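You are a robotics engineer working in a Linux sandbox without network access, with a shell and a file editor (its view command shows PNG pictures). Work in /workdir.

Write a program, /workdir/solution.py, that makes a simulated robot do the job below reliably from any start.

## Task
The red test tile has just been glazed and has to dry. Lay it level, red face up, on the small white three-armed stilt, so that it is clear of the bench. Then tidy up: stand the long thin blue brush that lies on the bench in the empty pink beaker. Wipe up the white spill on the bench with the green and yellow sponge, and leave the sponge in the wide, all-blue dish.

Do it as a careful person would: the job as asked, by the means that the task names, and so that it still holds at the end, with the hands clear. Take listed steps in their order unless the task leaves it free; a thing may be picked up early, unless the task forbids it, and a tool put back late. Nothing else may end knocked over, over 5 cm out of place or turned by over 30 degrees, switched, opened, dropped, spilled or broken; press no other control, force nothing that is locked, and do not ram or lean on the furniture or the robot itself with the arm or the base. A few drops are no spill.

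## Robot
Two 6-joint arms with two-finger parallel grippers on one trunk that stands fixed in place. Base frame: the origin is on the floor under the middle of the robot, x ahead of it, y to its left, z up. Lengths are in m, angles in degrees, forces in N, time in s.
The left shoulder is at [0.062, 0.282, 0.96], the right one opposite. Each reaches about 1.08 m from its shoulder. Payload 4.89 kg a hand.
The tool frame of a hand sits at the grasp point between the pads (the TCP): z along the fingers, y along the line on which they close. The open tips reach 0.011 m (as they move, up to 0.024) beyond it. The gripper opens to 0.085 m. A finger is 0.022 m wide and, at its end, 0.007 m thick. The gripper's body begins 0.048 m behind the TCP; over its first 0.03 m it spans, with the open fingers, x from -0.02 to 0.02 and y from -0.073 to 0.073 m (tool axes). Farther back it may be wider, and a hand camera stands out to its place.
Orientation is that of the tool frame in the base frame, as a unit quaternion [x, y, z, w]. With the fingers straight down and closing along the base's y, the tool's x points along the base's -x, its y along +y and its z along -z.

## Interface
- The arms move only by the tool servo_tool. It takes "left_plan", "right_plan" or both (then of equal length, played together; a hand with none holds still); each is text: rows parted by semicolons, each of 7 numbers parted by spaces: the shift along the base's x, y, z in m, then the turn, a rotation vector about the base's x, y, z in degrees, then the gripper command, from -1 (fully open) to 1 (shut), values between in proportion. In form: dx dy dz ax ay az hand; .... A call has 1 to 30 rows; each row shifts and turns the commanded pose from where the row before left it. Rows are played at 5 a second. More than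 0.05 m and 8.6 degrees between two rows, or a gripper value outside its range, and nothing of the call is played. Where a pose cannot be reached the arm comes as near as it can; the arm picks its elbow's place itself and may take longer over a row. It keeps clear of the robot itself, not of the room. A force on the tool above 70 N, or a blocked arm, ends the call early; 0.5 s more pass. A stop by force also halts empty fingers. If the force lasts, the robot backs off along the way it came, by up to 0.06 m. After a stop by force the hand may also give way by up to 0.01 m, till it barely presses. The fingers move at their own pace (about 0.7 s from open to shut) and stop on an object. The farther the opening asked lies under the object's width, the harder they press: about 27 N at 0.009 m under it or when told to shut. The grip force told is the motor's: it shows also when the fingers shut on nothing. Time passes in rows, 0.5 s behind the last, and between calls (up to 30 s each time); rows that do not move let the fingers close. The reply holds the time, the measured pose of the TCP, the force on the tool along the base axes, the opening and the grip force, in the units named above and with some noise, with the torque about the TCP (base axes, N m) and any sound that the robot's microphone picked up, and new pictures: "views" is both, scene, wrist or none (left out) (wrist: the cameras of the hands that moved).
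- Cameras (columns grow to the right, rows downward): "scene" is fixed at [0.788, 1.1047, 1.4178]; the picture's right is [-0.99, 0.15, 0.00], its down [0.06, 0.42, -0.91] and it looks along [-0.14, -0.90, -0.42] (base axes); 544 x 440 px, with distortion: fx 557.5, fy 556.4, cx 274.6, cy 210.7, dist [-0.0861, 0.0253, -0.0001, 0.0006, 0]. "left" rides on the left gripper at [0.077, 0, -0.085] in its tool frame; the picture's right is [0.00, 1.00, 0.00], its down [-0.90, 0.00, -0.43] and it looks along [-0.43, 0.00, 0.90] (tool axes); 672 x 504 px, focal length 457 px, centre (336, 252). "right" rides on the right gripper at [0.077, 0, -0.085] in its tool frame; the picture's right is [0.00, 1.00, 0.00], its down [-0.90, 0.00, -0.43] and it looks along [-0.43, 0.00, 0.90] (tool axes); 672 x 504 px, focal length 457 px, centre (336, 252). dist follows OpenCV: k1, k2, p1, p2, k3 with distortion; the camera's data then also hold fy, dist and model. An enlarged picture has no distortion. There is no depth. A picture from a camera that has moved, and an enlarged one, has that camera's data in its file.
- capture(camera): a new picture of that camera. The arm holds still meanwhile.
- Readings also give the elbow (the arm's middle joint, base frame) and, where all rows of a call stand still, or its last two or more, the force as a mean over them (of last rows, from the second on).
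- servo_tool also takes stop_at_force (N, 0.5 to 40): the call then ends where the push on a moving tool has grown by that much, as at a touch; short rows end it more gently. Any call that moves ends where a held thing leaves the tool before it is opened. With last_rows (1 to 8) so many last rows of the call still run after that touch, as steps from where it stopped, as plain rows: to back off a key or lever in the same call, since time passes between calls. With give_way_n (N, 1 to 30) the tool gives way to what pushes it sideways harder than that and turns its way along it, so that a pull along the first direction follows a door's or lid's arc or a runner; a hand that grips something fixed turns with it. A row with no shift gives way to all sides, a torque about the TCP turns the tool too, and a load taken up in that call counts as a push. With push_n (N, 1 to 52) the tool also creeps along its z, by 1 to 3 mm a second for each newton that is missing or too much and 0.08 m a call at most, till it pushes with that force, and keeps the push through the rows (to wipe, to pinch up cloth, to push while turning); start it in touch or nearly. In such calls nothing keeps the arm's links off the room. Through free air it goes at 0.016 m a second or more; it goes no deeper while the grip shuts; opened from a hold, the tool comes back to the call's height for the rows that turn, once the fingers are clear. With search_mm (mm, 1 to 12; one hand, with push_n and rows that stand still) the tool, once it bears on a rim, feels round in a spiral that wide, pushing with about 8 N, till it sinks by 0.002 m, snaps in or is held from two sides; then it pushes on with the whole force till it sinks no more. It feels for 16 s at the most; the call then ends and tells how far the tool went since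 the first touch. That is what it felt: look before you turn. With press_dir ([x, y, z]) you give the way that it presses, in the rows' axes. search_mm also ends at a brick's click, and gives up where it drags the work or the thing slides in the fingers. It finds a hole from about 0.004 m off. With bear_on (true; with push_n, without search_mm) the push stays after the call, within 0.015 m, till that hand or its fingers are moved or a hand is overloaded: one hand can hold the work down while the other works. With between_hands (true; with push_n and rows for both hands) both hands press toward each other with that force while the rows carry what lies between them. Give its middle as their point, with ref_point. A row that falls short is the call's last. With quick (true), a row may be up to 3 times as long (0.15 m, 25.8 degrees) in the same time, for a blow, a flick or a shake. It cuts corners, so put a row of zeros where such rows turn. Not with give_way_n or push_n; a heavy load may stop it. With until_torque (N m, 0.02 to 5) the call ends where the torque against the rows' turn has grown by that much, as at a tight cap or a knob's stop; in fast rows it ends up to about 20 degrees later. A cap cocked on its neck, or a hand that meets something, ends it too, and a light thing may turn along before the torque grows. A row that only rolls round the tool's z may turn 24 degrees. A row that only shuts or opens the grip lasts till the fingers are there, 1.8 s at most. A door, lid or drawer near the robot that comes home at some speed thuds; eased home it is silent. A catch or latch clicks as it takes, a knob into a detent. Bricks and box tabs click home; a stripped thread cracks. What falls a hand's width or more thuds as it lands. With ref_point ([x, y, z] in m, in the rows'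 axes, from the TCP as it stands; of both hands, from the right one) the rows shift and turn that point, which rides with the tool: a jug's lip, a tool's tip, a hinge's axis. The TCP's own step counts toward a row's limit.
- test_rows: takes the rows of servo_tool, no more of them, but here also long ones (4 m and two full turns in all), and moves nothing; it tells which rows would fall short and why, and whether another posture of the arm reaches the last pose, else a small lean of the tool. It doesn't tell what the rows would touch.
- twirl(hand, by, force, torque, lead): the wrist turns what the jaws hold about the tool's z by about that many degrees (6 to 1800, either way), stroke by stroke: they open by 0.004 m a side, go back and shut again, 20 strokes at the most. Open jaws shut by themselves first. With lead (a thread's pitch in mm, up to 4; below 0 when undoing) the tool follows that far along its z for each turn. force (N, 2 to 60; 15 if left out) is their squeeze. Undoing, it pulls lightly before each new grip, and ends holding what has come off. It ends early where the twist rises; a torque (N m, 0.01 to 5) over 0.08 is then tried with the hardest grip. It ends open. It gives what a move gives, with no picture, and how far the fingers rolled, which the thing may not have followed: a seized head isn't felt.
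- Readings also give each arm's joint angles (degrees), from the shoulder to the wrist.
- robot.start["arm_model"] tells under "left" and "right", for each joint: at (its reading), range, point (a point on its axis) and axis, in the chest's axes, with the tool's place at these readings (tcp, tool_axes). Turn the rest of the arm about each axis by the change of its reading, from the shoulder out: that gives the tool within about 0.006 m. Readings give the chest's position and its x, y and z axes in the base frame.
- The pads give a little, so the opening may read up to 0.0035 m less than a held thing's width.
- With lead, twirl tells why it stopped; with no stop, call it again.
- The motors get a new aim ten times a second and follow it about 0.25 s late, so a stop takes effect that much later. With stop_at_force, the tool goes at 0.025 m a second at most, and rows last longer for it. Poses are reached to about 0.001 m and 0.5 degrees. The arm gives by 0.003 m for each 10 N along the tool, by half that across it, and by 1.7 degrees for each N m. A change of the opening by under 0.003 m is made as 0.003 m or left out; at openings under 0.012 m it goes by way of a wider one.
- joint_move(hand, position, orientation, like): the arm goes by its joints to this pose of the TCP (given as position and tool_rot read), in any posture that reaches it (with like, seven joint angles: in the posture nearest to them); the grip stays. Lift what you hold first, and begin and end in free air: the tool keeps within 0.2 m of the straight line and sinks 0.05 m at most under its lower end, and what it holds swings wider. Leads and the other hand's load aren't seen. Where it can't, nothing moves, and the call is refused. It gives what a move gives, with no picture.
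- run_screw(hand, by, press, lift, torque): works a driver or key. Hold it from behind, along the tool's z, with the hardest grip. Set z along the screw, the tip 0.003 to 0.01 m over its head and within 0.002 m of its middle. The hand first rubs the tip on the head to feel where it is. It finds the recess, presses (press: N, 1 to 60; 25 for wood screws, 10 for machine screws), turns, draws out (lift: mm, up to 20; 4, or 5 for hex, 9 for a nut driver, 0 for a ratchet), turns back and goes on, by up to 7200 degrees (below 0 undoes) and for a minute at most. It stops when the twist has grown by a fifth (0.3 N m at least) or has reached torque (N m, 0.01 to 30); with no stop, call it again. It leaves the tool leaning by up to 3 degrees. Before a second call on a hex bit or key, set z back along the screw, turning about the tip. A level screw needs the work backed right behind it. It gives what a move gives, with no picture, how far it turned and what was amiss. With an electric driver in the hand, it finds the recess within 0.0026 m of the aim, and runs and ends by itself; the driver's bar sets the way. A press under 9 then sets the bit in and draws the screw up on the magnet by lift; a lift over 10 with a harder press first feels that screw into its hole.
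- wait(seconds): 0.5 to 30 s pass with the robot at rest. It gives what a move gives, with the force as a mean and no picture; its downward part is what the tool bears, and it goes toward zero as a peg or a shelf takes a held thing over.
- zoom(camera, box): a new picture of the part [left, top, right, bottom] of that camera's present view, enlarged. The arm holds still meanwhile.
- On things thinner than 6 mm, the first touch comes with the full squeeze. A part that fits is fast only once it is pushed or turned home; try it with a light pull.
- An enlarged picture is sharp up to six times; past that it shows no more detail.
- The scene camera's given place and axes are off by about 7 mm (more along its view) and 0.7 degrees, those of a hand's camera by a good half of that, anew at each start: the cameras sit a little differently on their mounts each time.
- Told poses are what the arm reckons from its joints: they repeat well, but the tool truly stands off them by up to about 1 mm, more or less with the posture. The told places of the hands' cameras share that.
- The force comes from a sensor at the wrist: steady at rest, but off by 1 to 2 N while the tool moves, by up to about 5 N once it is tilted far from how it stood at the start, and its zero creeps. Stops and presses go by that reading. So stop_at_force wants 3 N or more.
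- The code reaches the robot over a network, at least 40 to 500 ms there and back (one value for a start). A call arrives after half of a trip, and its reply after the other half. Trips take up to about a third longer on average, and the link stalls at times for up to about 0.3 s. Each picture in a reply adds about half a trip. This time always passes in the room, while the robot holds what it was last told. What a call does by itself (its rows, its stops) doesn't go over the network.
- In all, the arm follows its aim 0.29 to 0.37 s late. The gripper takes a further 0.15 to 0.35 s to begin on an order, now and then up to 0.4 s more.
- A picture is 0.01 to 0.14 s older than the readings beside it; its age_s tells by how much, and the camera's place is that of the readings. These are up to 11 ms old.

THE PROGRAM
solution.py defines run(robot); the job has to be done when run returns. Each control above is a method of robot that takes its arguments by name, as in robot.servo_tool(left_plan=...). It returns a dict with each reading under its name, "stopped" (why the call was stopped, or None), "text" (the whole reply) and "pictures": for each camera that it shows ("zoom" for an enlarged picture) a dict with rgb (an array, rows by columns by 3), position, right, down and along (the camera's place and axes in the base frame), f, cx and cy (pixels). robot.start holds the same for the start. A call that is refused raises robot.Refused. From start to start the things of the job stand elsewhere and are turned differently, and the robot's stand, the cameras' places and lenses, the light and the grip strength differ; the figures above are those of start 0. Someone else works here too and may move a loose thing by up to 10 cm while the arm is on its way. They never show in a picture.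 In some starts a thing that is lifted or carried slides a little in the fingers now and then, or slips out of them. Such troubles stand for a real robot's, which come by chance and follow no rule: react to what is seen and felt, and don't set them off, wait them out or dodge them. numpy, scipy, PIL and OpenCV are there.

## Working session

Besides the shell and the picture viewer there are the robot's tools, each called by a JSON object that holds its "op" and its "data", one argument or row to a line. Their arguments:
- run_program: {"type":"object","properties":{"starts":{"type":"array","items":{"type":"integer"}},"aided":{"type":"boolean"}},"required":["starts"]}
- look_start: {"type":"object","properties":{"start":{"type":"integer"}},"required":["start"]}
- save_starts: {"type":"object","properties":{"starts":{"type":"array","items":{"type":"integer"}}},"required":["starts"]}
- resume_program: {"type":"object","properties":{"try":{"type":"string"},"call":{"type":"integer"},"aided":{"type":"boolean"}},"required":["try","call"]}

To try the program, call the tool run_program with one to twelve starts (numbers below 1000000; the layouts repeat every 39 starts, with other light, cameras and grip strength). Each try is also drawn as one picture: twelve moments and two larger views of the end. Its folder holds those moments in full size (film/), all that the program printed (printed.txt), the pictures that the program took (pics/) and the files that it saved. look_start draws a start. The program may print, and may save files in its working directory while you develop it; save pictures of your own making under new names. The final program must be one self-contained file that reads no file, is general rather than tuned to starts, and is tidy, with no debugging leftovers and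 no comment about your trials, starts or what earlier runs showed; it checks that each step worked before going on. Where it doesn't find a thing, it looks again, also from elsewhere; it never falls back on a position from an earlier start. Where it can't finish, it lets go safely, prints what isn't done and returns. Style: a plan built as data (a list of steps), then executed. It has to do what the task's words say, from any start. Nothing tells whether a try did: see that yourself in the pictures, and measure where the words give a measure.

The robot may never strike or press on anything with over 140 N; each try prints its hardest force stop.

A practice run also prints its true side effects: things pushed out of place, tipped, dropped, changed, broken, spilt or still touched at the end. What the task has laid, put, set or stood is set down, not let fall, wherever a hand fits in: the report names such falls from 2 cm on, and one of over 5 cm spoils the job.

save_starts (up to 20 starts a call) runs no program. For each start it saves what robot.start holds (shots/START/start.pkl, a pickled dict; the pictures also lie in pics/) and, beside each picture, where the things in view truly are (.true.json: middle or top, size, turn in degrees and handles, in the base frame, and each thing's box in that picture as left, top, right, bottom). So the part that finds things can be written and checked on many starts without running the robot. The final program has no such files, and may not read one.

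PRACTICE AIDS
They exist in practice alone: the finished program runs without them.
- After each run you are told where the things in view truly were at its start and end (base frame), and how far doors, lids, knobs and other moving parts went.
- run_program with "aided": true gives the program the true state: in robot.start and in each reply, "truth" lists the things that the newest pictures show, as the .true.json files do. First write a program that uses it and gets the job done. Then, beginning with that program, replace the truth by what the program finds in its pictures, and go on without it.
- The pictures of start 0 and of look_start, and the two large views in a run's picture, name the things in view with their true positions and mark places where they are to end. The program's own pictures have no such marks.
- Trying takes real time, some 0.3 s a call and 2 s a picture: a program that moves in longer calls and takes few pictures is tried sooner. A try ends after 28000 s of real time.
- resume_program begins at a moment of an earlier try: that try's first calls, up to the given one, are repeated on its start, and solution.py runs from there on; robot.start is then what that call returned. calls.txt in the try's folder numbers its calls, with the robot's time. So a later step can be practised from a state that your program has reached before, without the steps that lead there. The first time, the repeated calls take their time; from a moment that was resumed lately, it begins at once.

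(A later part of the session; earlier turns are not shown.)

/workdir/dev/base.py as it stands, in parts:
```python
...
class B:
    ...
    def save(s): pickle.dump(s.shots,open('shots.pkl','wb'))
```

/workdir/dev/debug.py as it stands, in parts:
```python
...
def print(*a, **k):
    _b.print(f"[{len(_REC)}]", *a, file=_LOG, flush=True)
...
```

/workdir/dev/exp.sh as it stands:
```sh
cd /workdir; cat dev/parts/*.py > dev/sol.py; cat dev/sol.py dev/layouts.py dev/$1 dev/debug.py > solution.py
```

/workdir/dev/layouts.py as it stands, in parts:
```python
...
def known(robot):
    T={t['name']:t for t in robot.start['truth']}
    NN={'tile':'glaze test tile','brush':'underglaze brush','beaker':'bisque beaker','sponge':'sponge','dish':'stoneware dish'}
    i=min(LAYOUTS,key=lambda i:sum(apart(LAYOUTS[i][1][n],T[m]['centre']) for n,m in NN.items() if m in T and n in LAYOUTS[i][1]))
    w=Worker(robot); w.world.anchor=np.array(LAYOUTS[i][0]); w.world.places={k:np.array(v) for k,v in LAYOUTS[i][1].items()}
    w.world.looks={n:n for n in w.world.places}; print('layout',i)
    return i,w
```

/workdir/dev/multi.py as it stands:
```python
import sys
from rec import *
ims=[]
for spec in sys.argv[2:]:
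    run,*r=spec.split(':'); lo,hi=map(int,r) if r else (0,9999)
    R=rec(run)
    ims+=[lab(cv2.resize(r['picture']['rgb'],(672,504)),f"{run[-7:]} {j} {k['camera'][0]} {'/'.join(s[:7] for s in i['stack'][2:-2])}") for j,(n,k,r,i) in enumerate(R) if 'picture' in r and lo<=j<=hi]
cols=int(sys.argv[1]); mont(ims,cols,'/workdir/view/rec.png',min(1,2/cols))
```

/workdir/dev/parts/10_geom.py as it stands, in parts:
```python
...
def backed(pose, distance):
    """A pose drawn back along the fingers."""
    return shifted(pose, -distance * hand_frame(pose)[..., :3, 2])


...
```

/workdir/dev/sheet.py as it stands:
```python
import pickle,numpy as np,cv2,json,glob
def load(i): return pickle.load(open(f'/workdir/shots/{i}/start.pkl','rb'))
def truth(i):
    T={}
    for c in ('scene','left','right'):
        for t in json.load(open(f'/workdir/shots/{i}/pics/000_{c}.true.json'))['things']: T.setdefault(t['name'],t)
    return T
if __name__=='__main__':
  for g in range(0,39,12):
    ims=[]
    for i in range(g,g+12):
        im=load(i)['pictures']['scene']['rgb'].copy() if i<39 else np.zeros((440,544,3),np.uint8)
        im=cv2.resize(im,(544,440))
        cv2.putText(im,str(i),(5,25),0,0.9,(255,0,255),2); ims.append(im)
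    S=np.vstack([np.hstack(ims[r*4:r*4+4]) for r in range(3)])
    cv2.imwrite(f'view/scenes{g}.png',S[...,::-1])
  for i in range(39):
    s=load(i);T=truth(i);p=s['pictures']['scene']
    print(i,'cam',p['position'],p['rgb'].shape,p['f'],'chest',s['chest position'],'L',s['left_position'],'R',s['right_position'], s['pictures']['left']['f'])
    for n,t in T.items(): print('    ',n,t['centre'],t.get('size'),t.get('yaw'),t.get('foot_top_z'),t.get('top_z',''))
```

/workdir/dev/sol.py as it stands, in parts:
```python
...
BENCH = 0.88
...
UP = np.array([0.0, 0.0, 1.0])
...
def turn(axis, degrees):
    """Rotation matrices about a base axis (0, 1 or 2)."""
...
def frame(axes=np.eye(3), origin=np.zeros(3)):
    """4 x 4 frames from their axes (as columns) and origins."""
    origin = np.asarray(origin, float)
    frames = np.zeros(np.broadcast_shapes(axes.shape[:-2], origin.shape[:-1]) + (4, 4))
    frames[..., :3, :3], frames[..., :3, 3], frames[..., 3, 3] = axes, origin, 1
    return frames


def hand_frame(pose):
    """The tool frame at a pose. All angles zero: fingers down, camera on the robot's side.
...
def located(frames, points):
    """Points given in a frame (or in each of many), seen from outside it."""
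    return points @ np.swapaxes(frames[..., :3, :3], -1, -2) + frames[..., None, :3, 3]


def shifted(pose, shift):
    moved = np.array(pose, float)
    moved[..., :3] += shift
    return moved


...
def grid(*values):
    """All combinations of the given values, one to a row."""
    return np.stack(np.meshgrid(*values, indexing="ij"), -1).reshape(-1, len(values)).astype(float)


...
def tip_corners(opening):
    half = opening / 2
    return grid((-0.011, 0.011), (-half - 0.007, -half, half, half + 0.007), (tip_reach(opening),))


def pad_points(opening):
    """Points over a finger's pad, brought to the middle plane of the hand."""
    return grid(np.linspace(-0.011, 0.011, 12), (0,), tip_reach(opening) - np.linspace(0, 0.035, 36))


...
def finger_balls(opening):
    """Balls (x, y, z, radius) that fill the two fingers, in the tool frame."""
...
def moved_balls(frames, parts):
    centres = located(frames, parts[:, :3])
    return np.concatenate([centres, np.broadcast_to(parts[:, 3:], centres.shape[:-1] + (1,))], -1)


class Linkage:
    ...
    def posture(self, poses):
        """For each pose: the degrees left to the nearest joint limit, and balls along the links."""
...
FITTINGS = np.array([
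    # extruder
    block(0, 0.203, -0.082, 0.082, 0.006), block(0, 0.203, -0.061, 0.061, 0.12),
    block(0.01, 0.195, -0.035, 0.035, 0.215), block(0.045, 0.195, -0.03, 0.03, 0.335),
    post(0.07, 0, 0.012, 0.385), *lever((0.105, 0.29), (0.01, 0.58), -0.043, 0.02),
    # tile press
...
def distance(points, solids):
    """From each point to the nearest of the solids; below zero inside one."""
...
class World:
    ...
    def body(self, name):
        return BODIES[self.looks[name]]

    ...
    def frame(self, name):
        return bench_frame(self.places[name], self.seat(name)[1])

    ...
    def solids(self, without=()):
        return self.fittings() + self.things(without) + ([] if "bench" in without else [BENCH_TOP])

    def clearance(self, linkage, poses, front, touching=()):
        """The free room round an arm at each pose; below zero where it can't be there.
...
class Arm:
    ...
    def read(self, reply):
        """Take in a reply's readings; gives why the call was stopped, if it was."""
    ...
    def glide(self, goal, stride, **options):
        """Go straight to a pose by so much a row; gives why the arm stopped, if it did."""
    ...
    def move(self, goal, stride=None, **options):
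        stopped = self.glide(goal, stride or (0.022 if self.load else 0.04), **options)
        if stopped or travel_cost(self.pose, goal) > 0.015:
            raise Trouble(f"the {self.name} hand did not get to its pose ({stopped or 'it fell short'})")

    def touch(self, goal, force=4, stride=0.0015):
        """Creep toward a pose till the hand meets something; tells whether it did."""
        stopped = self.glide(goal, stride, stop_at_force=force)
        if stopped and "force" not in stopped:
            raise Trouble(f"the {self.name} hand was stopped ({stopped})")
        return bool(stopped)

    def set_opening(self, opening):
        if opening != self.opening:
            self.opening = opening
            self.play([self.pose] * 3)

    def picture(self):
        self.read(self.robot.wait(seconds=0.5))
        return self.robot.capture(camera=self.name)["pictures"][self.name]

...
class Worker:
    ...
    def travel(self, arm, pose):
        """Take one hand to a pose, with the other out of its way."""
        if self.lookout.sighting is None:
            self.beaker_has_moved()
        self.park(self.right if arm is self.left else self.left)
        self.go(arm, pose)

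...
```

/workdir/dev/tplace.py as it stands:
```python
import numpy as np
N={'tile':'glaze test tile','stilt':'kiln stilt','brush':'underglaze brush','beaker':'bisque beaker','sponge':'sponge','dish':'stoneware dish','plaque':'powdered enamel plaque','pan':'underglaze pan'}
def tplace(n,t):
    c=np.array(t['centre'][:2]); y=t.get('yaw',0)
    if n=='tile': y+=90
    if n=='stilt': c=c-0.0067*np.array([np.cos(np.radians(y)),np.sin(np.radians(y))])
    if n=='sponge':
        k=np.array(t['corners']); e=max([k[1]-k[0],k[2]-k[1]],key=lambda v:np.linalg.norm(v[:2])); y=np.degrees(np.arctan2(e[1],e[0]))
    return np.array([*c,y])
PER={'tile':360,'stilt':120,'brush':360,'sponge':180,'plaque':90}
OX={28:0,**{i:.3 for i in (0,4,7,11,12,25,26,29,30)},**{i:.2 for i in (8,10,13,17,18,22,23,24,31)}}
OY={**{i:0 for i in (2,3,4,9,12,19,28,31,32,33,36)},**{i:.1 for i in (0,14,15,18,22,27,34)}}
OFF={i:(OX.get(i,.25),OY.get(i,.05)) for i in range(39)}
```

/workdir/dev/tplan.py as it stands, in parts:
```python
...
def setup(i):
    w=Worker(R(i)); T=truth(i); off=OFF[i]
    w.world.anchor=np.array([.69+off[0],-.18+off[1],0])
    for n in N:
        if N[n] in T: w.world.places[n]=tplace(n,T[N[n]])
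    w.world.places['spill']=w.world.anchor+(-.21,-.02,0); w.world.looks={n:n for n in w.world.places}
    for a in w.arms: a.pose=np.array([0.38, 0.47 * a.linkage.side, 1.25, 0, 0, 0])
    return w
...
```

View /workdir/view/rec.png

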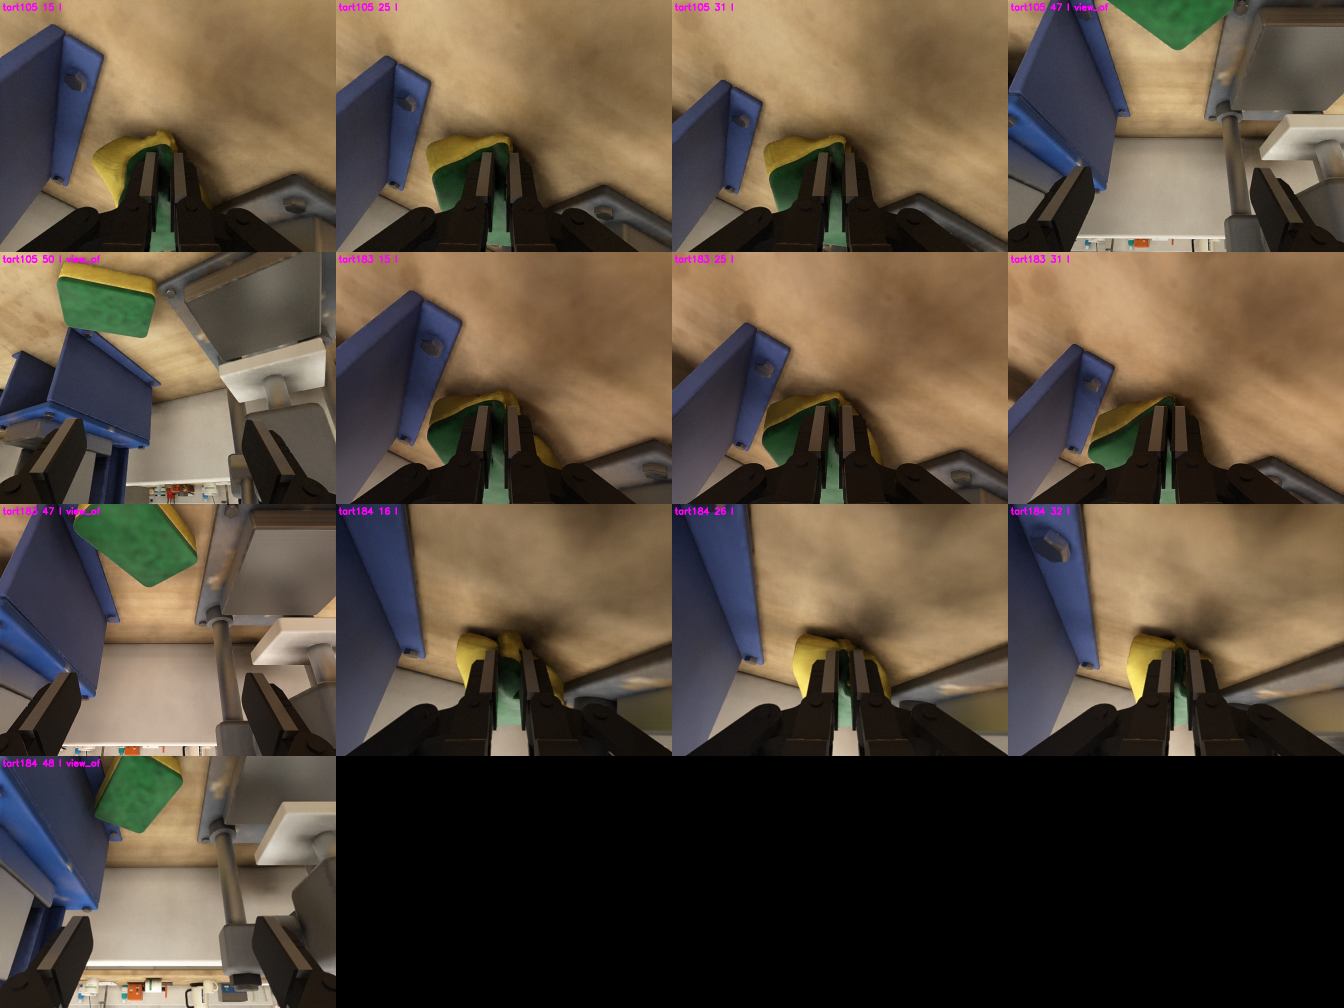

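```bash
cd /workdir/dev; cat tplan.py tpull3.py; sed -n 95,214p parts/10_geom.py; python multi.py 4 021_start28 021_start67 021_start223:0:48 2>&1 | tail -2
```

```text
from sol import *
from sheet import load,truth
from tplace import *
import time,sys
class R:
    def __init__(s,i): s.start=load(i)
def setup(i):
    w=Worker(R(i)); T=truth(i); off=OFF[i]
    w.world.anchor=np.array([.69+off[0],-.18+off[1],0])
    for n in N:
        if N[n] in T: w.world.places[n]=tplace(n,T[N[n]])
    w.world.places['spill']=w.world.anchor+(-.21,-.02,0); w.world.looks={n:n for n in w.world.places}
    for a in w.arms: a.pose=np.array([0.38, 0.47 * a.linkage.side, 1.25, 0, 0, 0])
    return w
if __name__=='__main__':
  for i in (map(int,sys.argv[1:]) if sys.argv[1:] else range(39)):
    w=setup(i); W=w.world; out=f'{i:2d}'; t=time.time()
    for n,bases in (('tile',['stilt']),('brush',['beaker']),('sponge',['spill','dish'])):
        G=[goal_at(b,W.places[b]) for b in bases]
        c=best_grip(W,w.arms,n,G)
        if c:
            a,g=c; p,r=room_to_grip(W,a,n,g); L=Load(n,np.linalg.inv(g.frame),g.handling.width)
            out+=f' | {n[:3]} {a.name[0]} p{p[4]:.0f} r{p[5]:.0f} w{g.handling.width*1000:.0f} {r*1000:.0f}/'+'/'.join('%.0f'%(1000*room_to_put(W,a,L,x)[1].max()) for x in G)
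            if n=='brush': out+=' x%.0f y%.0f'%(g.frame[0,3]*1000,pose_of(g.frame)[3])
        else:
            goal=goal_at("bench", open_place(W,n,(0.6,W.places[bases[-1]][1]/3))); c=best_grip(W,w.arms,n,[goal])
            if c: out+=f' | {n[:3]} RELAY {c[0].name[0]} {pose_of(c[1].frame)[[0,4,5]].round(2)} to {goal.frames[0,:2,3].round(2)} {room_to_grip(W,c[0],n,c[1])[1]*1000:.0f}'
            elif n=='sponge':
                try: a,s,e=best_drag(W,w.arms,n); out+=f' | DRAG {a.name[0]} p{s[4]:.0f} {(e-s)[:2].round(2)}'
                except Trouble as e: out+=' | NODRAG'
            else: out+=f' | {n} NONE'
        W.places[n]=W.places[bases[-1]]
        if n=='brush': W.looks['brush']='brush standing'
    print(out,'%.0fs'%(time.time()-t))
from tplan import *
for i in (27,28):
    w=setup(i); W=w.world; name='sponge'
    rim=located(W.frame(name),outline(rectangle(-.045,.045,.03),.008,30)[0]); c=rim[np.argmax(rim[:,1])]
    rows=[]
    for opening in (OPEN,.07):
        tools,costs=pinches_on(W.body(name),opening,.0012)
        for arm in w.arms:
            poses=arm.linkage.poses(W.frame(name)@tools); entries=backed(poses,(.04)/-tools[:,2,2,None])
            room=np.full(len(poses),.015)
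            for s in (0,.5,1):
                r=room>.003; room[r]=np.minimum(room[r],W.clearance(arm.linkage,(poses+s*(entries-poses))[r],finger_balls(opening),(name,'bench','spill')))
            for k in np.flatnonzero(room>.003):
                tip=located(hand_frame(poses[k]),np.array([[0,0,.012]]))[0]; loc=located(np.linalg.inv(W.frame(name)),tip[None])[0]
                rows.append((arm.name[0],opening,round(room[k]*1000),round(wrap(poses[k,3]-W.places[name][2],180)),poses[k,3:].round().tolist(),(loc[:2]*1000).round().tolist(),round(apart(tip,c)*1000),round(costs[k]*1000)))
    print(i,len(rows))
    for key,f in (('dist',lambda r:r[6]),('roll',lambda r:abs(r[4][2])*10+abs(r[3])/10),('skew',lambda r:abs(r[3])*10+abs(r[4][2])/10),('room',lambda r:-r[2]+r[7]/20)):
        print(' ',key); [print('    ',r) for r in sorted(rows,key=f)[:5]]
    best, step = np.array(start, float), np.array(step, float)
    moves = grid(*[(0, -1, 1) if size else (0,) for size in step])
    for _ in range(rounds):
        for _ in range(8):
            scores = score(best + moves * step)
            pick = int(np.argmax(scores))
            best = best + moves[pick] * step
            if pick == 0:
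                break
        step = step / 2
    return best, float(scores[pick])


# ---------------------------------------------------------------- the shape of hands and arms

def tip_reach(opening):
    """How far the fingertips reach beyond the TCP."""
    return float(np.interp(opening, (0.022, 0.035, 0.046, 0.0595, 0.072, 0.085),
                           (0.0242, 0.023, 0.0215, 0.019, 0.0153, 0.011)))


def tip_corners(opening):
    half = opening / 2
    return grid((-0.011, 0.011), (-half - 0.007, -half, half, half + 0.007), (tip_reach(opening),))


def pad_points(opening):
    """Points over a finger's pad, brought to the middle plane of the hand."""
    return grid(np.linspace(-0.011, 0.011, 12), (0,), tip_reach(opening) - np.linspace(0, 0.035, 36))


def balls(start, end, radius, count):
    return np.column_stack([line(start, end, count), np.full(count, radius)])


def finger_balls(opening):
    """Balls (x, y, z, radius) that fill the two fingers, in the tool frame."""
    half, tip, share = opening / 2, tip_reach(opening), opening / OPEN
    elbow = (half + 0.020, tip - 0.048)
    knuckle = (0.051 + 0.011 * share ** 0.5, -0.060 - 0.026 * share)
    parts = []
    for side in (-1, 1):
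        for x in (-0.006, 0.006):
            parts.append(balls((x, side * (half + 0.004), tip - 0.005),
                               (x, side * (half + 0.006), tip - 0.033), 0.0055, 4))
            parts.append(balls((x, side * elbow[0], elbow[1]),
                               (x, side * knuckle[0], knuckle[1]), 0.013, 4))
        parts.append(balls((0, side * (half + 0.006), tip - 0.052), (0, side * 0.02, -0.075), 0.018, 3))
    return np.vstack(parts)


BODY_BALLS = np.vstack([
    balls((0, -0.012, -0.072), (0, 0.012, -0.072), 0.024, 2),
    balls((0, 0, -0.120), (0, 0, -0.272), 0.041, 7),
    balls((0.079, 0, -0.100), (0.079, 0, -0.100), 0.021, 1),
    balls((0.045, 0, -0.118), (0.062, 0, -0.110), 0.012, 2),
    balls((-0.044, -0.01, -0.094), (-0.044, 0.01, -0.094), 0.018, 2),
])

LOAD_BALLS = {
    "tile": grid(np.linspace(-0.029, 0.029, 6), np.linspace(-0.019, 0.019, 4), (0.0045,), (0.007,)),
    "sponge": grid(np.linspace(-0.032, 0.032, 4), (-0.016, 0, 0.016), (0.016,), (0.017,)),
    "brush": balls((-0.096, 0, BRUSH_RADIUS), (0.096, 0, BRUSH_RADIUS), 0.004, 17),
}


def moved_balls(frames, parts):
    centres = located(frames, parts[:, :3])
    return np.concatenate([centres, np.broadcast_to(parts[:, 3:], centres.shape[:-1] + (1,))], -1)


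class Linkage:
    """The kinematics of one arm (side 1 is left, -1 right), elbow up."""
    UPPER, FORE, SIDESTEP, WRIST, HAND = 0.425, 0.392, 0.134, 0.100, 0.242

    def __init__(self, side):
        self.side, self.base = side, np.array([0.06, 0.42 * side, 0.96])

    def swing(self, frames):
        """The arm's heading, and how far ahead of and above the shoulder the wrist is."""
        x, y, z = np.moveaxis(frames[..., :3, 3] - self.HAND * frames[..., :3, 2] - self.base, -1, 0)
        ahead = np.sqrt(np.maximum(x * x + y * y - self.SIDESTEP ** 2, 1e-6))
        return np.degrees(np.arctan2(y, x) + self.side * np.arctan2(self.SIDESTEP, ahead)), ahead, z

    def poses(self, frames):
        """Poses of tool frames, with the yaw counted so that the last joint is in its range."""
        poses, heading = pose_of(frames), self.swing(frames)[0]
        poses[..., 3] = heading + wrap(poses[..., 3] - heading)
        return poses

    def posture(self, poses):
        """For each pose: the degrees left to the nearest joint limit, and balls along the links."""
        frames = hand_frame(poses)
        tool_x, tool_z = frames[:, :3, 0], frames[:, :3, 2]
        heading, ahead, height = self.swing(frames)
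        out, across, _ = np.moveaxis(turn(2, heading), -1, 0)
        tilt = np.arctan2(-dot(tool_z, out), -tool_z[:, 2])
        wrist_axis = np.cos(tilt)[:, None] * out - np.sin(tilt)[:, None] * UP
        ahead, height = ahead - self.WRIST * np.cos(tilt), height + self.WRIST * np.sin(tilt)
        cosine = (ahead ** 2 + height ** 2 - self.UPPER ** 2 - self.FORE ** 2) / (2 * self.UPPER * self.FORE)
        bend = np.arccos(np.clip(cosine, -1, 1))
        rise = np.arctan2(height, ahead) + np.arctan2(self.FORE * np.sin(bend), self.UPPER + self.FORE * np.cos(bend))
        twist = np.degrees(np.arctan2(dot(tool_x, np.cross(tool_z, wrist_axis)), -dot(tool_x, wrist_axis)))
        twist = poses[:, 3] - heading + wrap(twist - poses[:, 3] + heading)
        nod = 90 + np.degrees(bend - rise - tilt)
        slack = np.min([np.degrees(bend) - 12, 145 - np.degrees(bend), 168 - np.abs(twist), nod + 45, 200 - nod,
                        65 - np.degrees(np.abs(np.arcsin(dot(tool_z, across)))), 80 - np.abs(heading),
                        138 - np.degrees(rise)], 0)
        elbow = self.base + self.UPPER * (np.cos(rise)[:, None] * out + np.sin(rise)[:, None] * UP)
        wrist = self.base + ahead[:, None] * out + height[:, None] * UP
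        inward = -self.side * across
        corner = wrist + self.SIDESTEP * inward
        links = [(elbow - 0.02 * inward, elbow + 0.15 * inward, 0.062, 3), (elbow, wrist, 0.048, 9),
                 (wrist, wrist, 0.07, 1), (wrist - 0.03 * inward, corner, 0.048, 5),
                 (corner - 0.03 * wrist_axis, corner + self.WRIST * wrist_axis, 0.043, 4)]
        parts = [np.dstack([np.linspace(start, end, count, axis=1), np.full((len(poses), count), radius)])
                 for start, end, radius, count in links]
        return slack, np.concatenate(parts + [moved_balls(frames, BODY_BALLS)], 1)
```

View /workdir/view/rec.png

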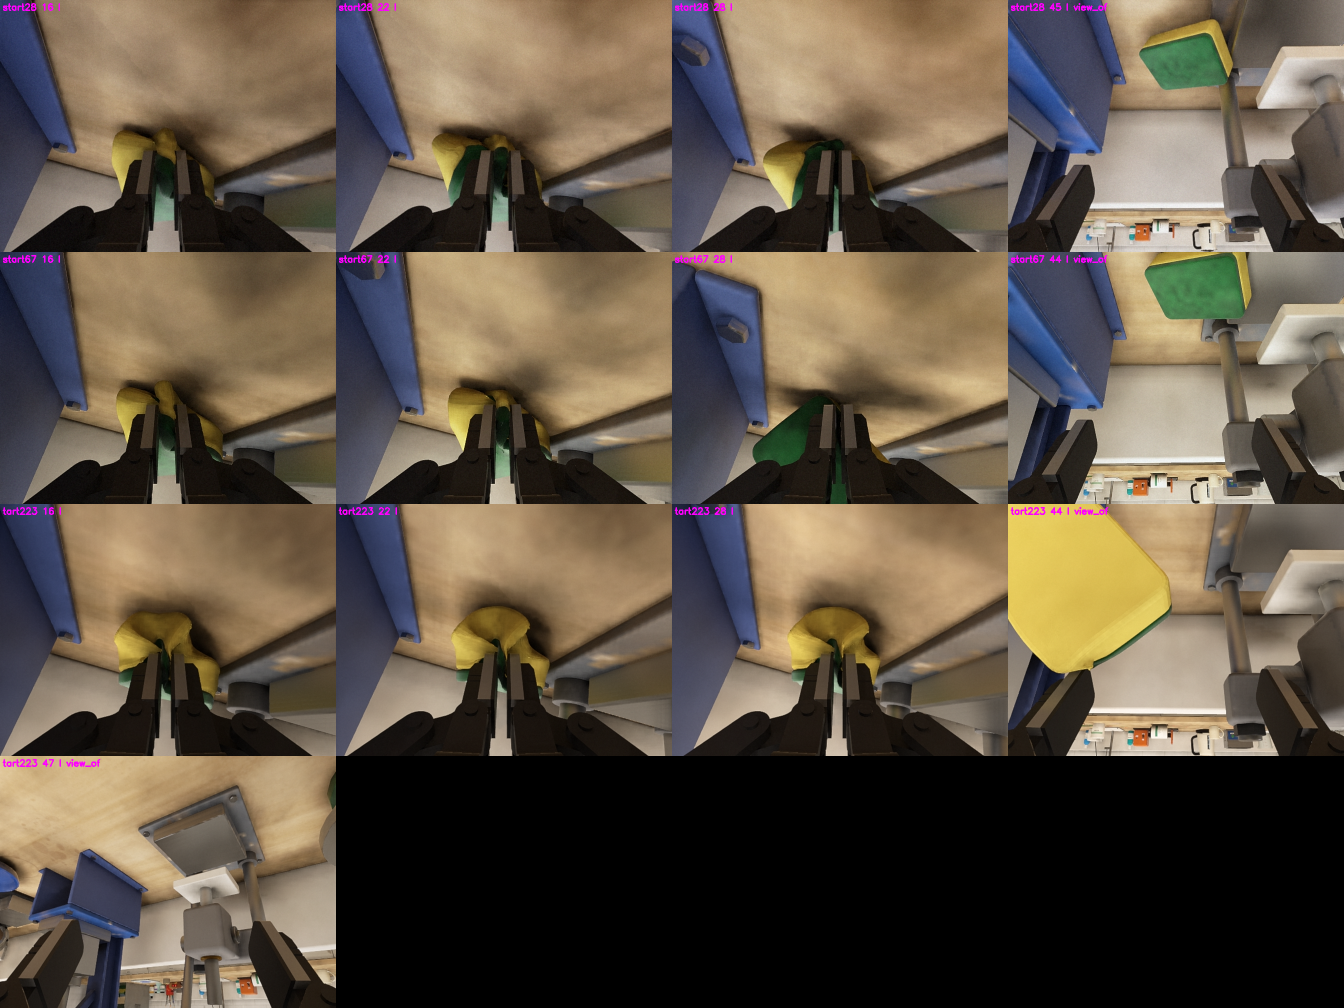

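```bash
cd /workdir/dev; cat > tpull4.py <<'E'
from tplan import *
import itertools
rng=np.random.default_rng(0)
for i in (27,28,0,35):
    w=setup(i); W=w.world; name='sponge'; F=W.frame(name)
    if F[0,0]<0: F=F@frame(turn(2,180))
    sol=W.solids((name,'bench','spill'))
    print('layout',i,(W.places[name]-W.anchor).round(3))
    for along in (-.03,-.02,-.01,0,.01):
      for opening in (.07,.085):
        best=None
        for arm in w.arms:
          for end in (0,180):
            sk,pi,ro,asd=grid(np.arange(-45,46,5),np.arange(-70,71,5),np.arange(-24,25,6),(0,-.005,.005,-.01,.01)).T
            tools=hand_frame(np.column_stack([np.zeros((len(sk),3)),sk+end,pi,ro]))
            tips=np.vstack([tip_corners(x) for x in (opening,.06,.04,.02)])
            tools[:,2,3]=.002-located(tools,tips)[...,2].min(1)
            pads=located(tools,pad_points(.03)[::7]); b=pads[...,2:]<.032
            tools[:,:2,3]=np.column_stack([np.full(len(sk),along),asd])-(pads[...,:2]*b).sum(1)/b.sum(1)
            fg=moved_balls(frame(origin=BENCH*UP)@tools,finger_balls(opening))
            gaps=(distance(fg[...,:3],[W.body(name)])-fg[...,3]).min(1)
            tools=tools[gaps>-.003]
            poses=arm.linkage.poses(F@tools)
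            sl=arm.linkage.posture(poses)[0]; poses=poses[sl>-3]
            if not len(poses): continue
            room=W.clearance(arm.linkage,poses,finger_balls(opening),(name,'bench','spill'))
            k=np.argmax(room)
            if best is None or room[k]>best[0]: best=(room[k],arm,poses[k])
        if best is None: continue
        r,arm,p=best; sl,links=arm.linkage.posture(p[None]); parts=np.vstack([moved_balls(hand_frame(p),finger_balls(opening)),links[0]])
        G=np.array([distance(parts[:,:3],[s])-parts[:,3] for s in sol]); o=np.argsort(G.min(1))[:3]
        print(' ',along,opening,arm.name[0],'room %.0f'%(r*1000),p[3:].round(),'slack %.0f'%sl[0],[(int(j),int(G[j].argmin()),round(G[j].min()*1000)) for j in o])
print(len(finger_balls(.07)),[ (j,np.round(f,3).tolist()) for j,f in enumerate(FITTINGS[:26])])
E
time python tpull4.py
```

```text
layout 27 [ 8.70000e-02  1.53000e-01 -1.31845e+02]
  -0.03 0.07 l room 20 [-127.  -15.   24.] slack 8 [(11, 12, 20), (1, 73, 21), (15, 69, 23)]
  -0.03 0.085 l room 19 [-127.  -15.   24.] slack 8 [(11, 12, 19), (1, 73, 21), (15, 69, 23)]
  -0.02 0.07 l room 18 [-137.  -25.   24.] slack 10 [(11, 12, 18), (1, 73, 19), (12, 12, 27)]
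  -0.02 0.085 l room 15 [ 43.  25. -24.] slack 10 [(11, 19, 15), (1, 69, 16), (12, 23, 23)]
  -0.01 0.07 l room 13 [ 43.  25. -24.] slack 8 [(11, 19, 13), (1, 69, 15), (12, 23, 20)]
  -0.01 0.085 l room 12 [-142.  -30.   24.] slack 7 [(11, 8, 12), (1, 25, 14), (12, 12, 20)]
  0 0.07 l room 7 [-132.  -30.   24.] slack 1 [(11, 8, 7), (1, 73, 20), (12, 12, 21)]
  0 0.085 l room 5 [-142.  -40.   24.] slack 8 [(11, 8, 5), (1, 26, 10), (12, 12, 17)]
  0.01 0.07 l room -2 [ 43.  40. -24.] slack 7 [(11, 19, -2), (1, 69, 3), (12, 23, 13)]
  0.01 0.085 l room -1 [-142.  -50.   24.] slack 2 [(11, 8, -1), (1, 26, 7), (12, 12, 14)]
layout 28 [   0.162    0.157 -149.146]
  -0.03 0.07 l room 13 [-14.  45.  18.] slack 32 [(15, 34, 13), (1, 7, 13), (11, 27, 13)]
  -0.03 0.085 l room 11 [-14.  45.  18.] slack 32 [(15, 32, 11), (1, 7, 12), (11, 69, 15)]
  -0.02 0.07 l room 9 [-139.  -40.   24.] slack 35 [(16, 50, 9), (11, 8, 10), (1, 26, 11)]
  -0.02 0.085 l room 11 [-14.  45.  24.] slack 33 [(15, 31, 11), (1, 7, 12), (13, 27, 12)]
  -0.01 0.07 l room 4 [-139.  -45.   24.] slack 30 [(15, 50, 4), (11, 8, 6), (16, 50, 7)]
  -0.01 0.085 l room 6 [-4. 50. 12.] slack 31 [(15, 50, 6), (13, 27, 7), (1, 7, 8)]
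  0 0.07 l room -1 [ 36.  40. -24.] slack 39 [(11, 19, -1), (16, 50, -1), (15, 50, 3)]
  0 0.085 l room 2 [-4. 55. 18.] slack 25 [(12, 50, 2), (15, 50, 2), (13, 27, 5)]
  0.01 0.07 l room -4 [ 31.  55. -24.] slack 28 [(11, 31, -4), (15, 50, -4), (12, 50, -2)]
  0.01 0.085 l room -5 [-154.  -55.   24.] slack 24 [(11, 0, -5), (12, 50, -4), (15, 50, -3)]
layout 0 [-4.30000e-02  2.16000e-01  1.42237e+02]
  -0.03 0.07 l room 48 [  7.  25. -24.] slack 49 [(11, 0, 55), (12, 0, 68), (38, 51, 87)]
  -0.03 0.085 l room 48 [  7.  25. -24.] slack 49 [(11, 19, 60), (12, 0, 72), (38, 51, 87)]
  -0.02 0.07 l room 46 [-3. 20. 24.] slack 29 [(36, 12, 52), (11, 0, 53), (12, 19, 67)]
  -0.02 0.085 l room 46 [-3. 20. 24.] slack 29 [(36, 12, 46), (11, 0, 57), (12, 19, 70)]
  -0.01 0.07 l room 46 [-3. 20. 24.] slack 25 [(11, 0, 47), (36, 12, 53), (12, 19, 59)]
  -0.01 0.085 l room 46 [-3. 20. 24.] slack 25 [(36, 12, 48), (11, 0, 52), (12, 19, 62)]
  0 0.07 l room 43 [-3. 35. 24.] slack 37 [(11, 0, 43), (36, 13, 46), (12, 19, 52)]
  0 0.085 l room 46 [-3. 20. 24.] slack 21 [(11, 19, 47), (36, 12, 51), (12, 19, 55)]
  0.01 0.07 r room 39 [182. -45. -24.] slack 20 [(11, 27, 39), (35, 56, 40), (36, 25, 40)]
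  0.01 0.085 l room 45 [ 2. 30. 24.] slack 29 [(11, 19, 46), (12, 19, 52), (36, 13, 53)]
layout 35 [-3.90000e-02  2.88000e-01  1.70433e+02]
  -0.03 0.07 l room 48 [ 30.  30. -24.] slack 37 [(11, 0, 48), (12, 0, 59), (37, 69, 67)]
  -0.03 0.085 l room 48 [ 35.  25. -24.] slack 43 [(11, 0, 49), (12, 0, 56), (37, 69, 73)]
  -0.02 0.07 l room 43 [  5.   5. -24.] slack 42 [(11, 0, 44), (15, 72, 51), (12, 0, 56)]
  -0.02 0.085 l room 43 [  5.   5. -24.] slack 42 [(11, 19, 45), (15, 72, 51), (12, 0, 57)]
  -0.01 0.07 l room 39 [-10.  20.  24.] slack 40 [(11, 19, 39), (37, 12, 40), (12, 19, 49)]
  -0.01 0.085 l room 41 [-10.  10.  24.] slack 33 [(11, 19, 41), (37, 12, 43), (12, 19, 48)]
  0 0.07 l room 33 [-15.  35.  24.] slack 42 [(11, 19, 33), (12, 19, 38), (37, 12, 41)]
  0 0.085 l room 37 [-15.  25.  24.] slack 43 [(11, 19, 37), (37, 12, 39), (12, 19, 40)]
  0.01 0.07 l room 26 [-15.  40.  24.] slack 34 [(11, 0, 26), (12, 19, 30), (37, 13, 41)]
  0.01 0.085 l room 31 [-20.  35.  24.] slack 40 [(12, 19, 31), (11, 27, 31), (37, 12, 37)]
38 [(0, [0.102, 0.0, 0.0, 0.102, 0.082, 0.0, 0.0, 0.006]), (1, [0.102, 0.0, 0.0, 0.102, 0.061, 0.0, 0.0, 0.12]), (2, [0.103, 0.0, 0.0, 0.092, 0.035, 0.0, 0.0, 0.215]), (3, [0.12, 0.0, 0.0, 0.075, 0.03, 0.0, 0.0, 0.335]), (4, [0.07, 0.0, 0.0, 0.0, 0.0, 0.012, 0.0, 0.385]), (5, [0.097, -0.043, 0.0, 0.0, 0.0, 0.02, 0.29, 0.338]), (6, [0.081, -0.043, 0.0, 0.0, 0.0, 0.02, 0.338, 0.387]), (7, [0.065, -0.043, 0.0, 0.0, 0.0, 0.02, 0.387, 0.435]), (8, [0.05, -0.043, 0.0, 0.0, 0.0, 0.02, 0.435, 0.483]), (9, [0.034, -0.043, 0.0, 0.0, 0.0, 0.02, 0.483, 0.532]), (10, [0.018, -0.043, 0.0, 0.0, 0.0, 0.02, 0.532, 0.58]), (11, [0.095, 0.28, 0.0, 0.1, 0.085, 0.0, 0.0, 0.017]), (12, [0.075, 0.28, 0.0, 0.062, 0.062, 0.0, 0.0, 0.033]), (13, [0.162, 0.223, 0.0, 0.0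, 0.0, 0.015, 0.0, 0.21]), (14, [0.162, 0.337, 0.0, 0.0, 0.0, 0.015, 0.0, 0.21]), (15, [0.076, 0.28, 0.0, 0.038, 0.05, 0.0, 0.088, 0.105]), (16, [0.095, 0.28, 0.0, 0.05, 0.028, 0.0, 0.145, 0.21]), (17, [0.162, 0.28, 0.0, 0.02, 0.075, 0.0, 0.155, 0.21]), (18, [0.075, 0.28, 0.0, 0.0, 0.0, 0.011, 0.0, 0.26]), (19, [0.103, 0.238, 0.0, 0.0, 0.0, 0.018, 0.162, 0.214]), (20, [0.089, 0.238, 0.0, 0.0, 0.0, 0.018, 0.214, 0.266]), (21, [0.075, 0.238, 0.0, 0.0, 0.0, 0.018, 0.266, 0.318]), (22, [0.06, 0.238, 0.0, 0.0, 0.0, 0.018, 0.318, 0.371]), (23, [0.046, 0.238, 0.0, 0.0, 0.0, 0.018, 0.371, 0.423]), (24, [0.032, 0.238, 0.0, 0.0, 0.0, 0.018, 0.423, 0.475]), (25, [0.08, 0.55, 0.0, 0.0, 0.0, 0.08, 0.0, 0.085])]
real	0m41.726s
user	0m35.110s
sys	0m6.792s
```

```bash
cd /workdir/dev; sed -n 1,94p parts/10_geom.py; cat > tpull5.py <<'E'
from tplan import *
for i in (27,28):
    w=setup(i); W=w.world; name='sponge'; F=W.frame(name)
    if F[0,0]<0: F=F@frame(turn(2,180))
    print('layout',i,(W.places[name]-W.anchor).round(3))
    rows=[]; arm=w.left
    for along in (-.03,-.02,-.01,0,.01):
      for opening in (.07,.078,.085):
          for end in (0,180):
            sk,pi,ro,asd=grid(np.arange(-60,46,5),np.arange(-70,71,5),np.arange(-24,25,4),(0,-.005,.005,-.01,.01)).T
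            tools=hand_frame(np.column_stack([np.zeros((len(sk),3)),sk+end,pi,ro]))
            tips=np.vstack([tip_corners(x) for x in (opening,.06,.04,.02)])
            tools[:,2,3]=.002-located(tools,tips)[...,2].min(1)
            pads=located(tools,pad_points(.03)[::7]); b=pads[...,2:]<.032
            tools[:,:2,3]=np.column_stack([np.full(len(sk),along),asd])-(pads[...,:2]*b).sum(1)/b.sum(1)
            fg=moved_balls(frame(origin=BENCH*UP)@tools,finger_balls(opening))
            gaps=(distance(fg[...,:3],[W.body(name)])-fg[...,3]).min(1)
            ok=(gaps>-.003)&((F@tools)[:,0,2]>0); tools,gaps,asd=tools[ok],gaps[ok],asd[ok]
            poses=arm.linkage.poses(F@tools); entries=backed(poses,.04/-tools[:,2,2,None])
            room=np.full(len(poses),.015)
            for s in (0,.5,1):
                r=room>.003
                if r.any(): room[r]=np.minimum(room[r],W.clearance(arm.linkage,(poses+s*(entries-poses))[r],finger_balls(opening),(name,'bench','spill')))
            for k in np.flatnonzero(room>.003):
                rows.append((along,opening,asd[k],abs(np.degrees(np.arcsin(tools[k,2,1]))),room[k]*1000,gaps[k]*1000,*poses[k]))
    rows=np.array(rows); np.save(f'pull{i}.npy',rows)
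    np.set_printoptions(suppress=True,linewidth=200,precision=3)
    for along in (-.03,-.02,-.01,0,.01):
        for el in (4,8,12,16,20):
            r=rows[(rows[:,0]==along)&(rows[:,3]<=el)]
            if len(r): print(el,r[np.argmax(r[:,4]+.5*np.minimum(r[:,5],2))])
E
time python tpull5.py
```

```text
# ---------------------------------------------------------------- geometry

def turn(axis, degrees):
    """Rotation matrices about a base axis (0, 1 or 2)."""
    angle = np.radians(np.asarray(degrees, float))
    i, j = (axis + 1) % 3, (axis + 2) % 3
    matrix = np.zeros(angle.shape + (3, 3))
    matrix[..., axis, axis] = 1
    matrix[..., i, i] = matrix[..., j, j] = np.cos(angle)
    matrix[..., j, i] = np.sin(angle)
    matrix[..., i, j] = -np.sin(angle)
    return matrix


def frame(axes=np.eye(3), origin=np.zeros(3)):
    """4 x 4 frames from their axes (as columns) and origins."""
    origin = np.asarray(origin, float)
    frames = np.zeros(np.broadcast_shapes(axes.shape[:-2], origin.shape[:-1]) + (4, 4))
    frames[..., :3, :3], frames[..., :3, 3], frames[..., 3, 3] = axes, origin, 1
    return frames


def hand_frame(pose):
    """The tool frame at a pose. All angles zero: fingers down, camera on the robot's side.

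    A positive pitch swings the fingers away from the camera's side; roll leans them about
    the level line that yaw points along.
    """
    pose = np.asarray(pose, float)
    return frame(turn(2, pose[..., 3]) @ turn(0, pose[..., 5]) @ turn(1, 180 - pose[..., 4]), pose[..., :3])


def pose_of(frames):
    angles = (np.arctan2(-frames[..., 0, 1], frames[..., 1, 1]),
              np.arctan2(-frames[..., 2, 0], -frames[..., 2, 2]),
              np.arcsin(np.clip(frames[..., 2, 1], -1, 1)))
    return np.concatenate([frames[..., :3, 3], np.degrees(np.stack(angles, -1))], -1)


def bench_frame(place, height=0.0):
    """The frame of a thing at a place: on its underside, with x along its length."""
    place = np.asarray(place, float)
    return frame(turn(2, place[..., 2]), place * (1, 1, 0) + (BENCH + height) * UP)


def place_of(frames):
    yaw = np.degrees(np.arctan2(frames[..., 1, 0], frames[..., 0, 0]))
    return np.stack([frames[..., 0, 3], frames[..., 1, 3], yaw], -1)


def located(frames, points):
    """Points given in a frame (or in each of many), seen from outside it."""
    return points @ np.swapaxes(frames[..., :3, :3], -1, -2) + frames[..., None, :3, 3]


def shifted(pose, shift):
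    moved = np.array(pose, float)
    moved[..., :3] += shift
    return moved


def backed(pose, distance):
    """A pose drawn back along the fingers."""
    return shifted(pose, -distance * hand_frame(pose)[..., :3, 2])


def wrap(degrees, period=360):
    return (degrees + period / 2) % period - period / 2


def grid(*values):
    """All combinations of the given values, one to a row."""
    return np.stack(np.meshgrid(*values, indexing="ij"), -1).reshape(-1, len(values)).astype(float)


def line(start, end, count):
    return np.linspace(np.asarray(start, float), np.asarray(end, float), count)


def dot(a, b):
    return np.sum(a * b, -1)


def apart(a, b):
    return np.linalg.norm(np.asarray(a)[..., :2] - np.asarray(b)[..., :2], axis=-1)


def around(place, reach):
    """The area (x0, x1, y0, y1) within reach of a place."""
    return np.repeat(place[:2], 2) + reach * np.array([-1, 1, -1, 1])


def climb(score, start, step, rounds=6):
    """Pattern search for the best score near start; score takes many rows at once."""
layout 27 [ 8.70000e-02  1.53000e-01 -1.31845e+02]
4 [-0.03   0.078  0.01   4.     7.903 -1.546  0.995  0.058  0.91  -1.845 30.    -4.   ]
8 [-0.03   0.07   0.01   8.    11.949 -2.243  0.996  0.059  0.911  3.155 25.    -8.   ]
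12 [-0.03   0.07   0.01   8.    11.949 -2.243  0.996  0.059  0.911  3.155 25.    -8.   ]
16 [  -0.03     0.07     0.01    16.      14.033   -1.398    0.994    0.059    0.913 -156.845  -20.      16.   ]
20 [ -0.03    0.078   0.01   20.     15.      2.773   0.994   0.058   0.915  38.155  20.    -20.   ]
4 [-0.02   0.085  0.01   4.     3.012  1.029  1.002  0.064  0.91  -1.845 30.     4.   ]
8 [ -0.02    0.085   0.005   8.      6.979  -2.641   1.004   0.062   0.909 -11.845  45.      8.   ]
12 [ -0.02    0.085   0.005   8.      6.979  -2.641   1.004   0.062   0.909 -11.845  45.      8.   ]
16 [ -0.02    0.085   0.01   12.      9.477   1.903   1.      0.064   0.91  -11.845  50.     12.   ]
20 [  -0.02     0.07     0.      20.      15.       0.43     1.007    0.059    0.915 -146.845  -25.      20.   ]
8 [ -0.01    0.085   0.005   8.      6.421  -2.637   1.012   0.068   0.911 -11.845  30.      8.   ]
12 [ -0.01    0.085   0.005   8.      6.421  -2.637   1.012   0.068   0.911 -11.845  30.      8.   ]
16 [ -0.01    0.085   0.005  16.     11.647  -0.38    1.01    0.068   0.912 -11.845  50.     16.   ]
20 [ -0.01    0.085   0.01   20.     11.514   0.072   1.005   0.07    0.914 -11.845  50.     20.   ]
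20 [   0.       0.078   -0.005   20.       3.989    1.145    1.023    0.069    0.915 -141.845  -35.      20.   ]
layout 28 [   0.162    0.157 -149.146]
4 [-0.03   0.078  0.     4.     4.49   1.592  0.821 -0.038  0.909  5.854 40.    -4.   ]
8 [-0.03   0.07   0.     8.     8.606 -2.685  0.821 -0.038  0.909  5.854 45.    -8.   ]
12 [-0.03   0.07   0.     8.     8.606 -2.685  0.821 -0.038  0.909  5.854 45.    -8.   ]
16 [ -0.03    0.078   0.005  16.     12.522   0.88    0.817  -0.035   0.913 -19.146  40.     16.   ]
20 [ -0.03    0.078   0.005  20.     15.      3.017   0.816  -0.035   0.915 -24.146  40.     20.   ]
4 [  -0.02     0.07     0.       4.       4.2     -2.893    0.829   -0.033    0.906 -174.146  -55.       4.   ]
8 [-0.02   0.085 -0.005  8.     6.346 -1.941  0.832 -0.038  0.909 -9.146 45.     8.   ]
12 [-0.02   0.085 -0.005  8.     6.346 -1.941  0.832 -0.038  0.909 -9.146 45.     8.   ]
16 [ -0.02    0.085   0.     16.      9.521   2.456   0.828  -0.034   0.912 -14.146  45.     16.   ]
20 [ -0.02    0.078   0.     20.     12.41    1.093   0.827  -0.034   0.914 -19.146  45.     20.   ]
8 [-0.01   0.085  0.     8.     3.917 -2.566  0.838 -0.029  0.909 -4.146 45.     8.   ]
12 [-0.01   0.085  0.     8.     3.917 -2.566  0.838 -0.029  0.909 -4.146 45.     8.   ]
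16 [-0.01   0.085 -0.005 12.     4.789 -2.144  0.84  -0.033  0.91  -9.146 50.    12.   ]
20 [ -0.01    0.085  -0.01   20.      4.944   0.991   0.84   -0.038   0.914 -14.146  50.     20.   ]
real	0m26.136s
user	0m20.657s
sys	0m5.673s
```

```bash
cd /workdir/dev; cat > exp_e.py <<'E'
def run(robot):
    import os,re
    i,w=known(robot); W=w.world; arm=w.left
    S=int(re.search(r'start(\d+)',os.getcwd()).group(1))//39%6
    A=(.085,1.012,.068,.911,-11.8,30,8); C=(.085,1.01,.068,.912,-11.8,50,16); D=(.07,1.007,.059,.915,33.2,25,-20); E=(.085,1.004,.062,.909,-11.8,45,8)
    a=(.085,.832,-.038,.909,-9.1,45,8); b=(.085,.84,-.033,.91,-9.1,50,12); c=(.085,.828,-.034,.912,-14.1,45,16)
    V={27:[(A,.006),(C,.006),(A,.014),(D,.006),(E,.006),(A,0)],28:[(c,.006),(b,.016),(a,.006),(b,.006),(a,0),(b,0)]}[i][S]
    opening,pose,asked=V[0][0],np.array(V[0][1:],float),V[1]
    entry=backed(pose,.04/-hand_frame(pose)[2,2])
    print('S',S,V)
    def say(t):
        r=robot.wait(seconds=.5); arm.read(r)
        print(t,((arm.pose-pose)[:3]*1000).round().tolist(),arm.width,arm.squeeze,r[arm.name+'_contact_force']); return np.hypot(*r[arm.name+'_contact_force'][:2])
    arm.set_opening(opening); w.travel(arm,entry); arm.touch(pose,force=10,stride=.004); say('in'); arm.picture()
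    arm.set_opening(asked); say('shut'); arm.picture()
    end=shifted(pose,(-.22,-.01,0)); peak=0; st=None
    for k in range(2,13):
        st=arm.glide(shifted(pose+(end-pose)*k/22,.002*UP),.005); f=say(k)
        if st: print(st); break
        if peak>10 and f<.3*peak: break
        peak=max(peak,f)
    arm.picture()
    if not st:
        arm.set_opening(.022); say('eased'); arm.set_opening(.04); say('light'); arm.picture()
        print(arm.glide(end,.008)); say('end')
    arm.set_opening(.07); arm.move(shifted(arm.pose,(entry-pose)[:3]),stride=.008); arm.picture()
E
sh exp.sh exp_e.py; cd ..; python -c "import solution" ; rm -f log.txt
```

```text
(no output)
```

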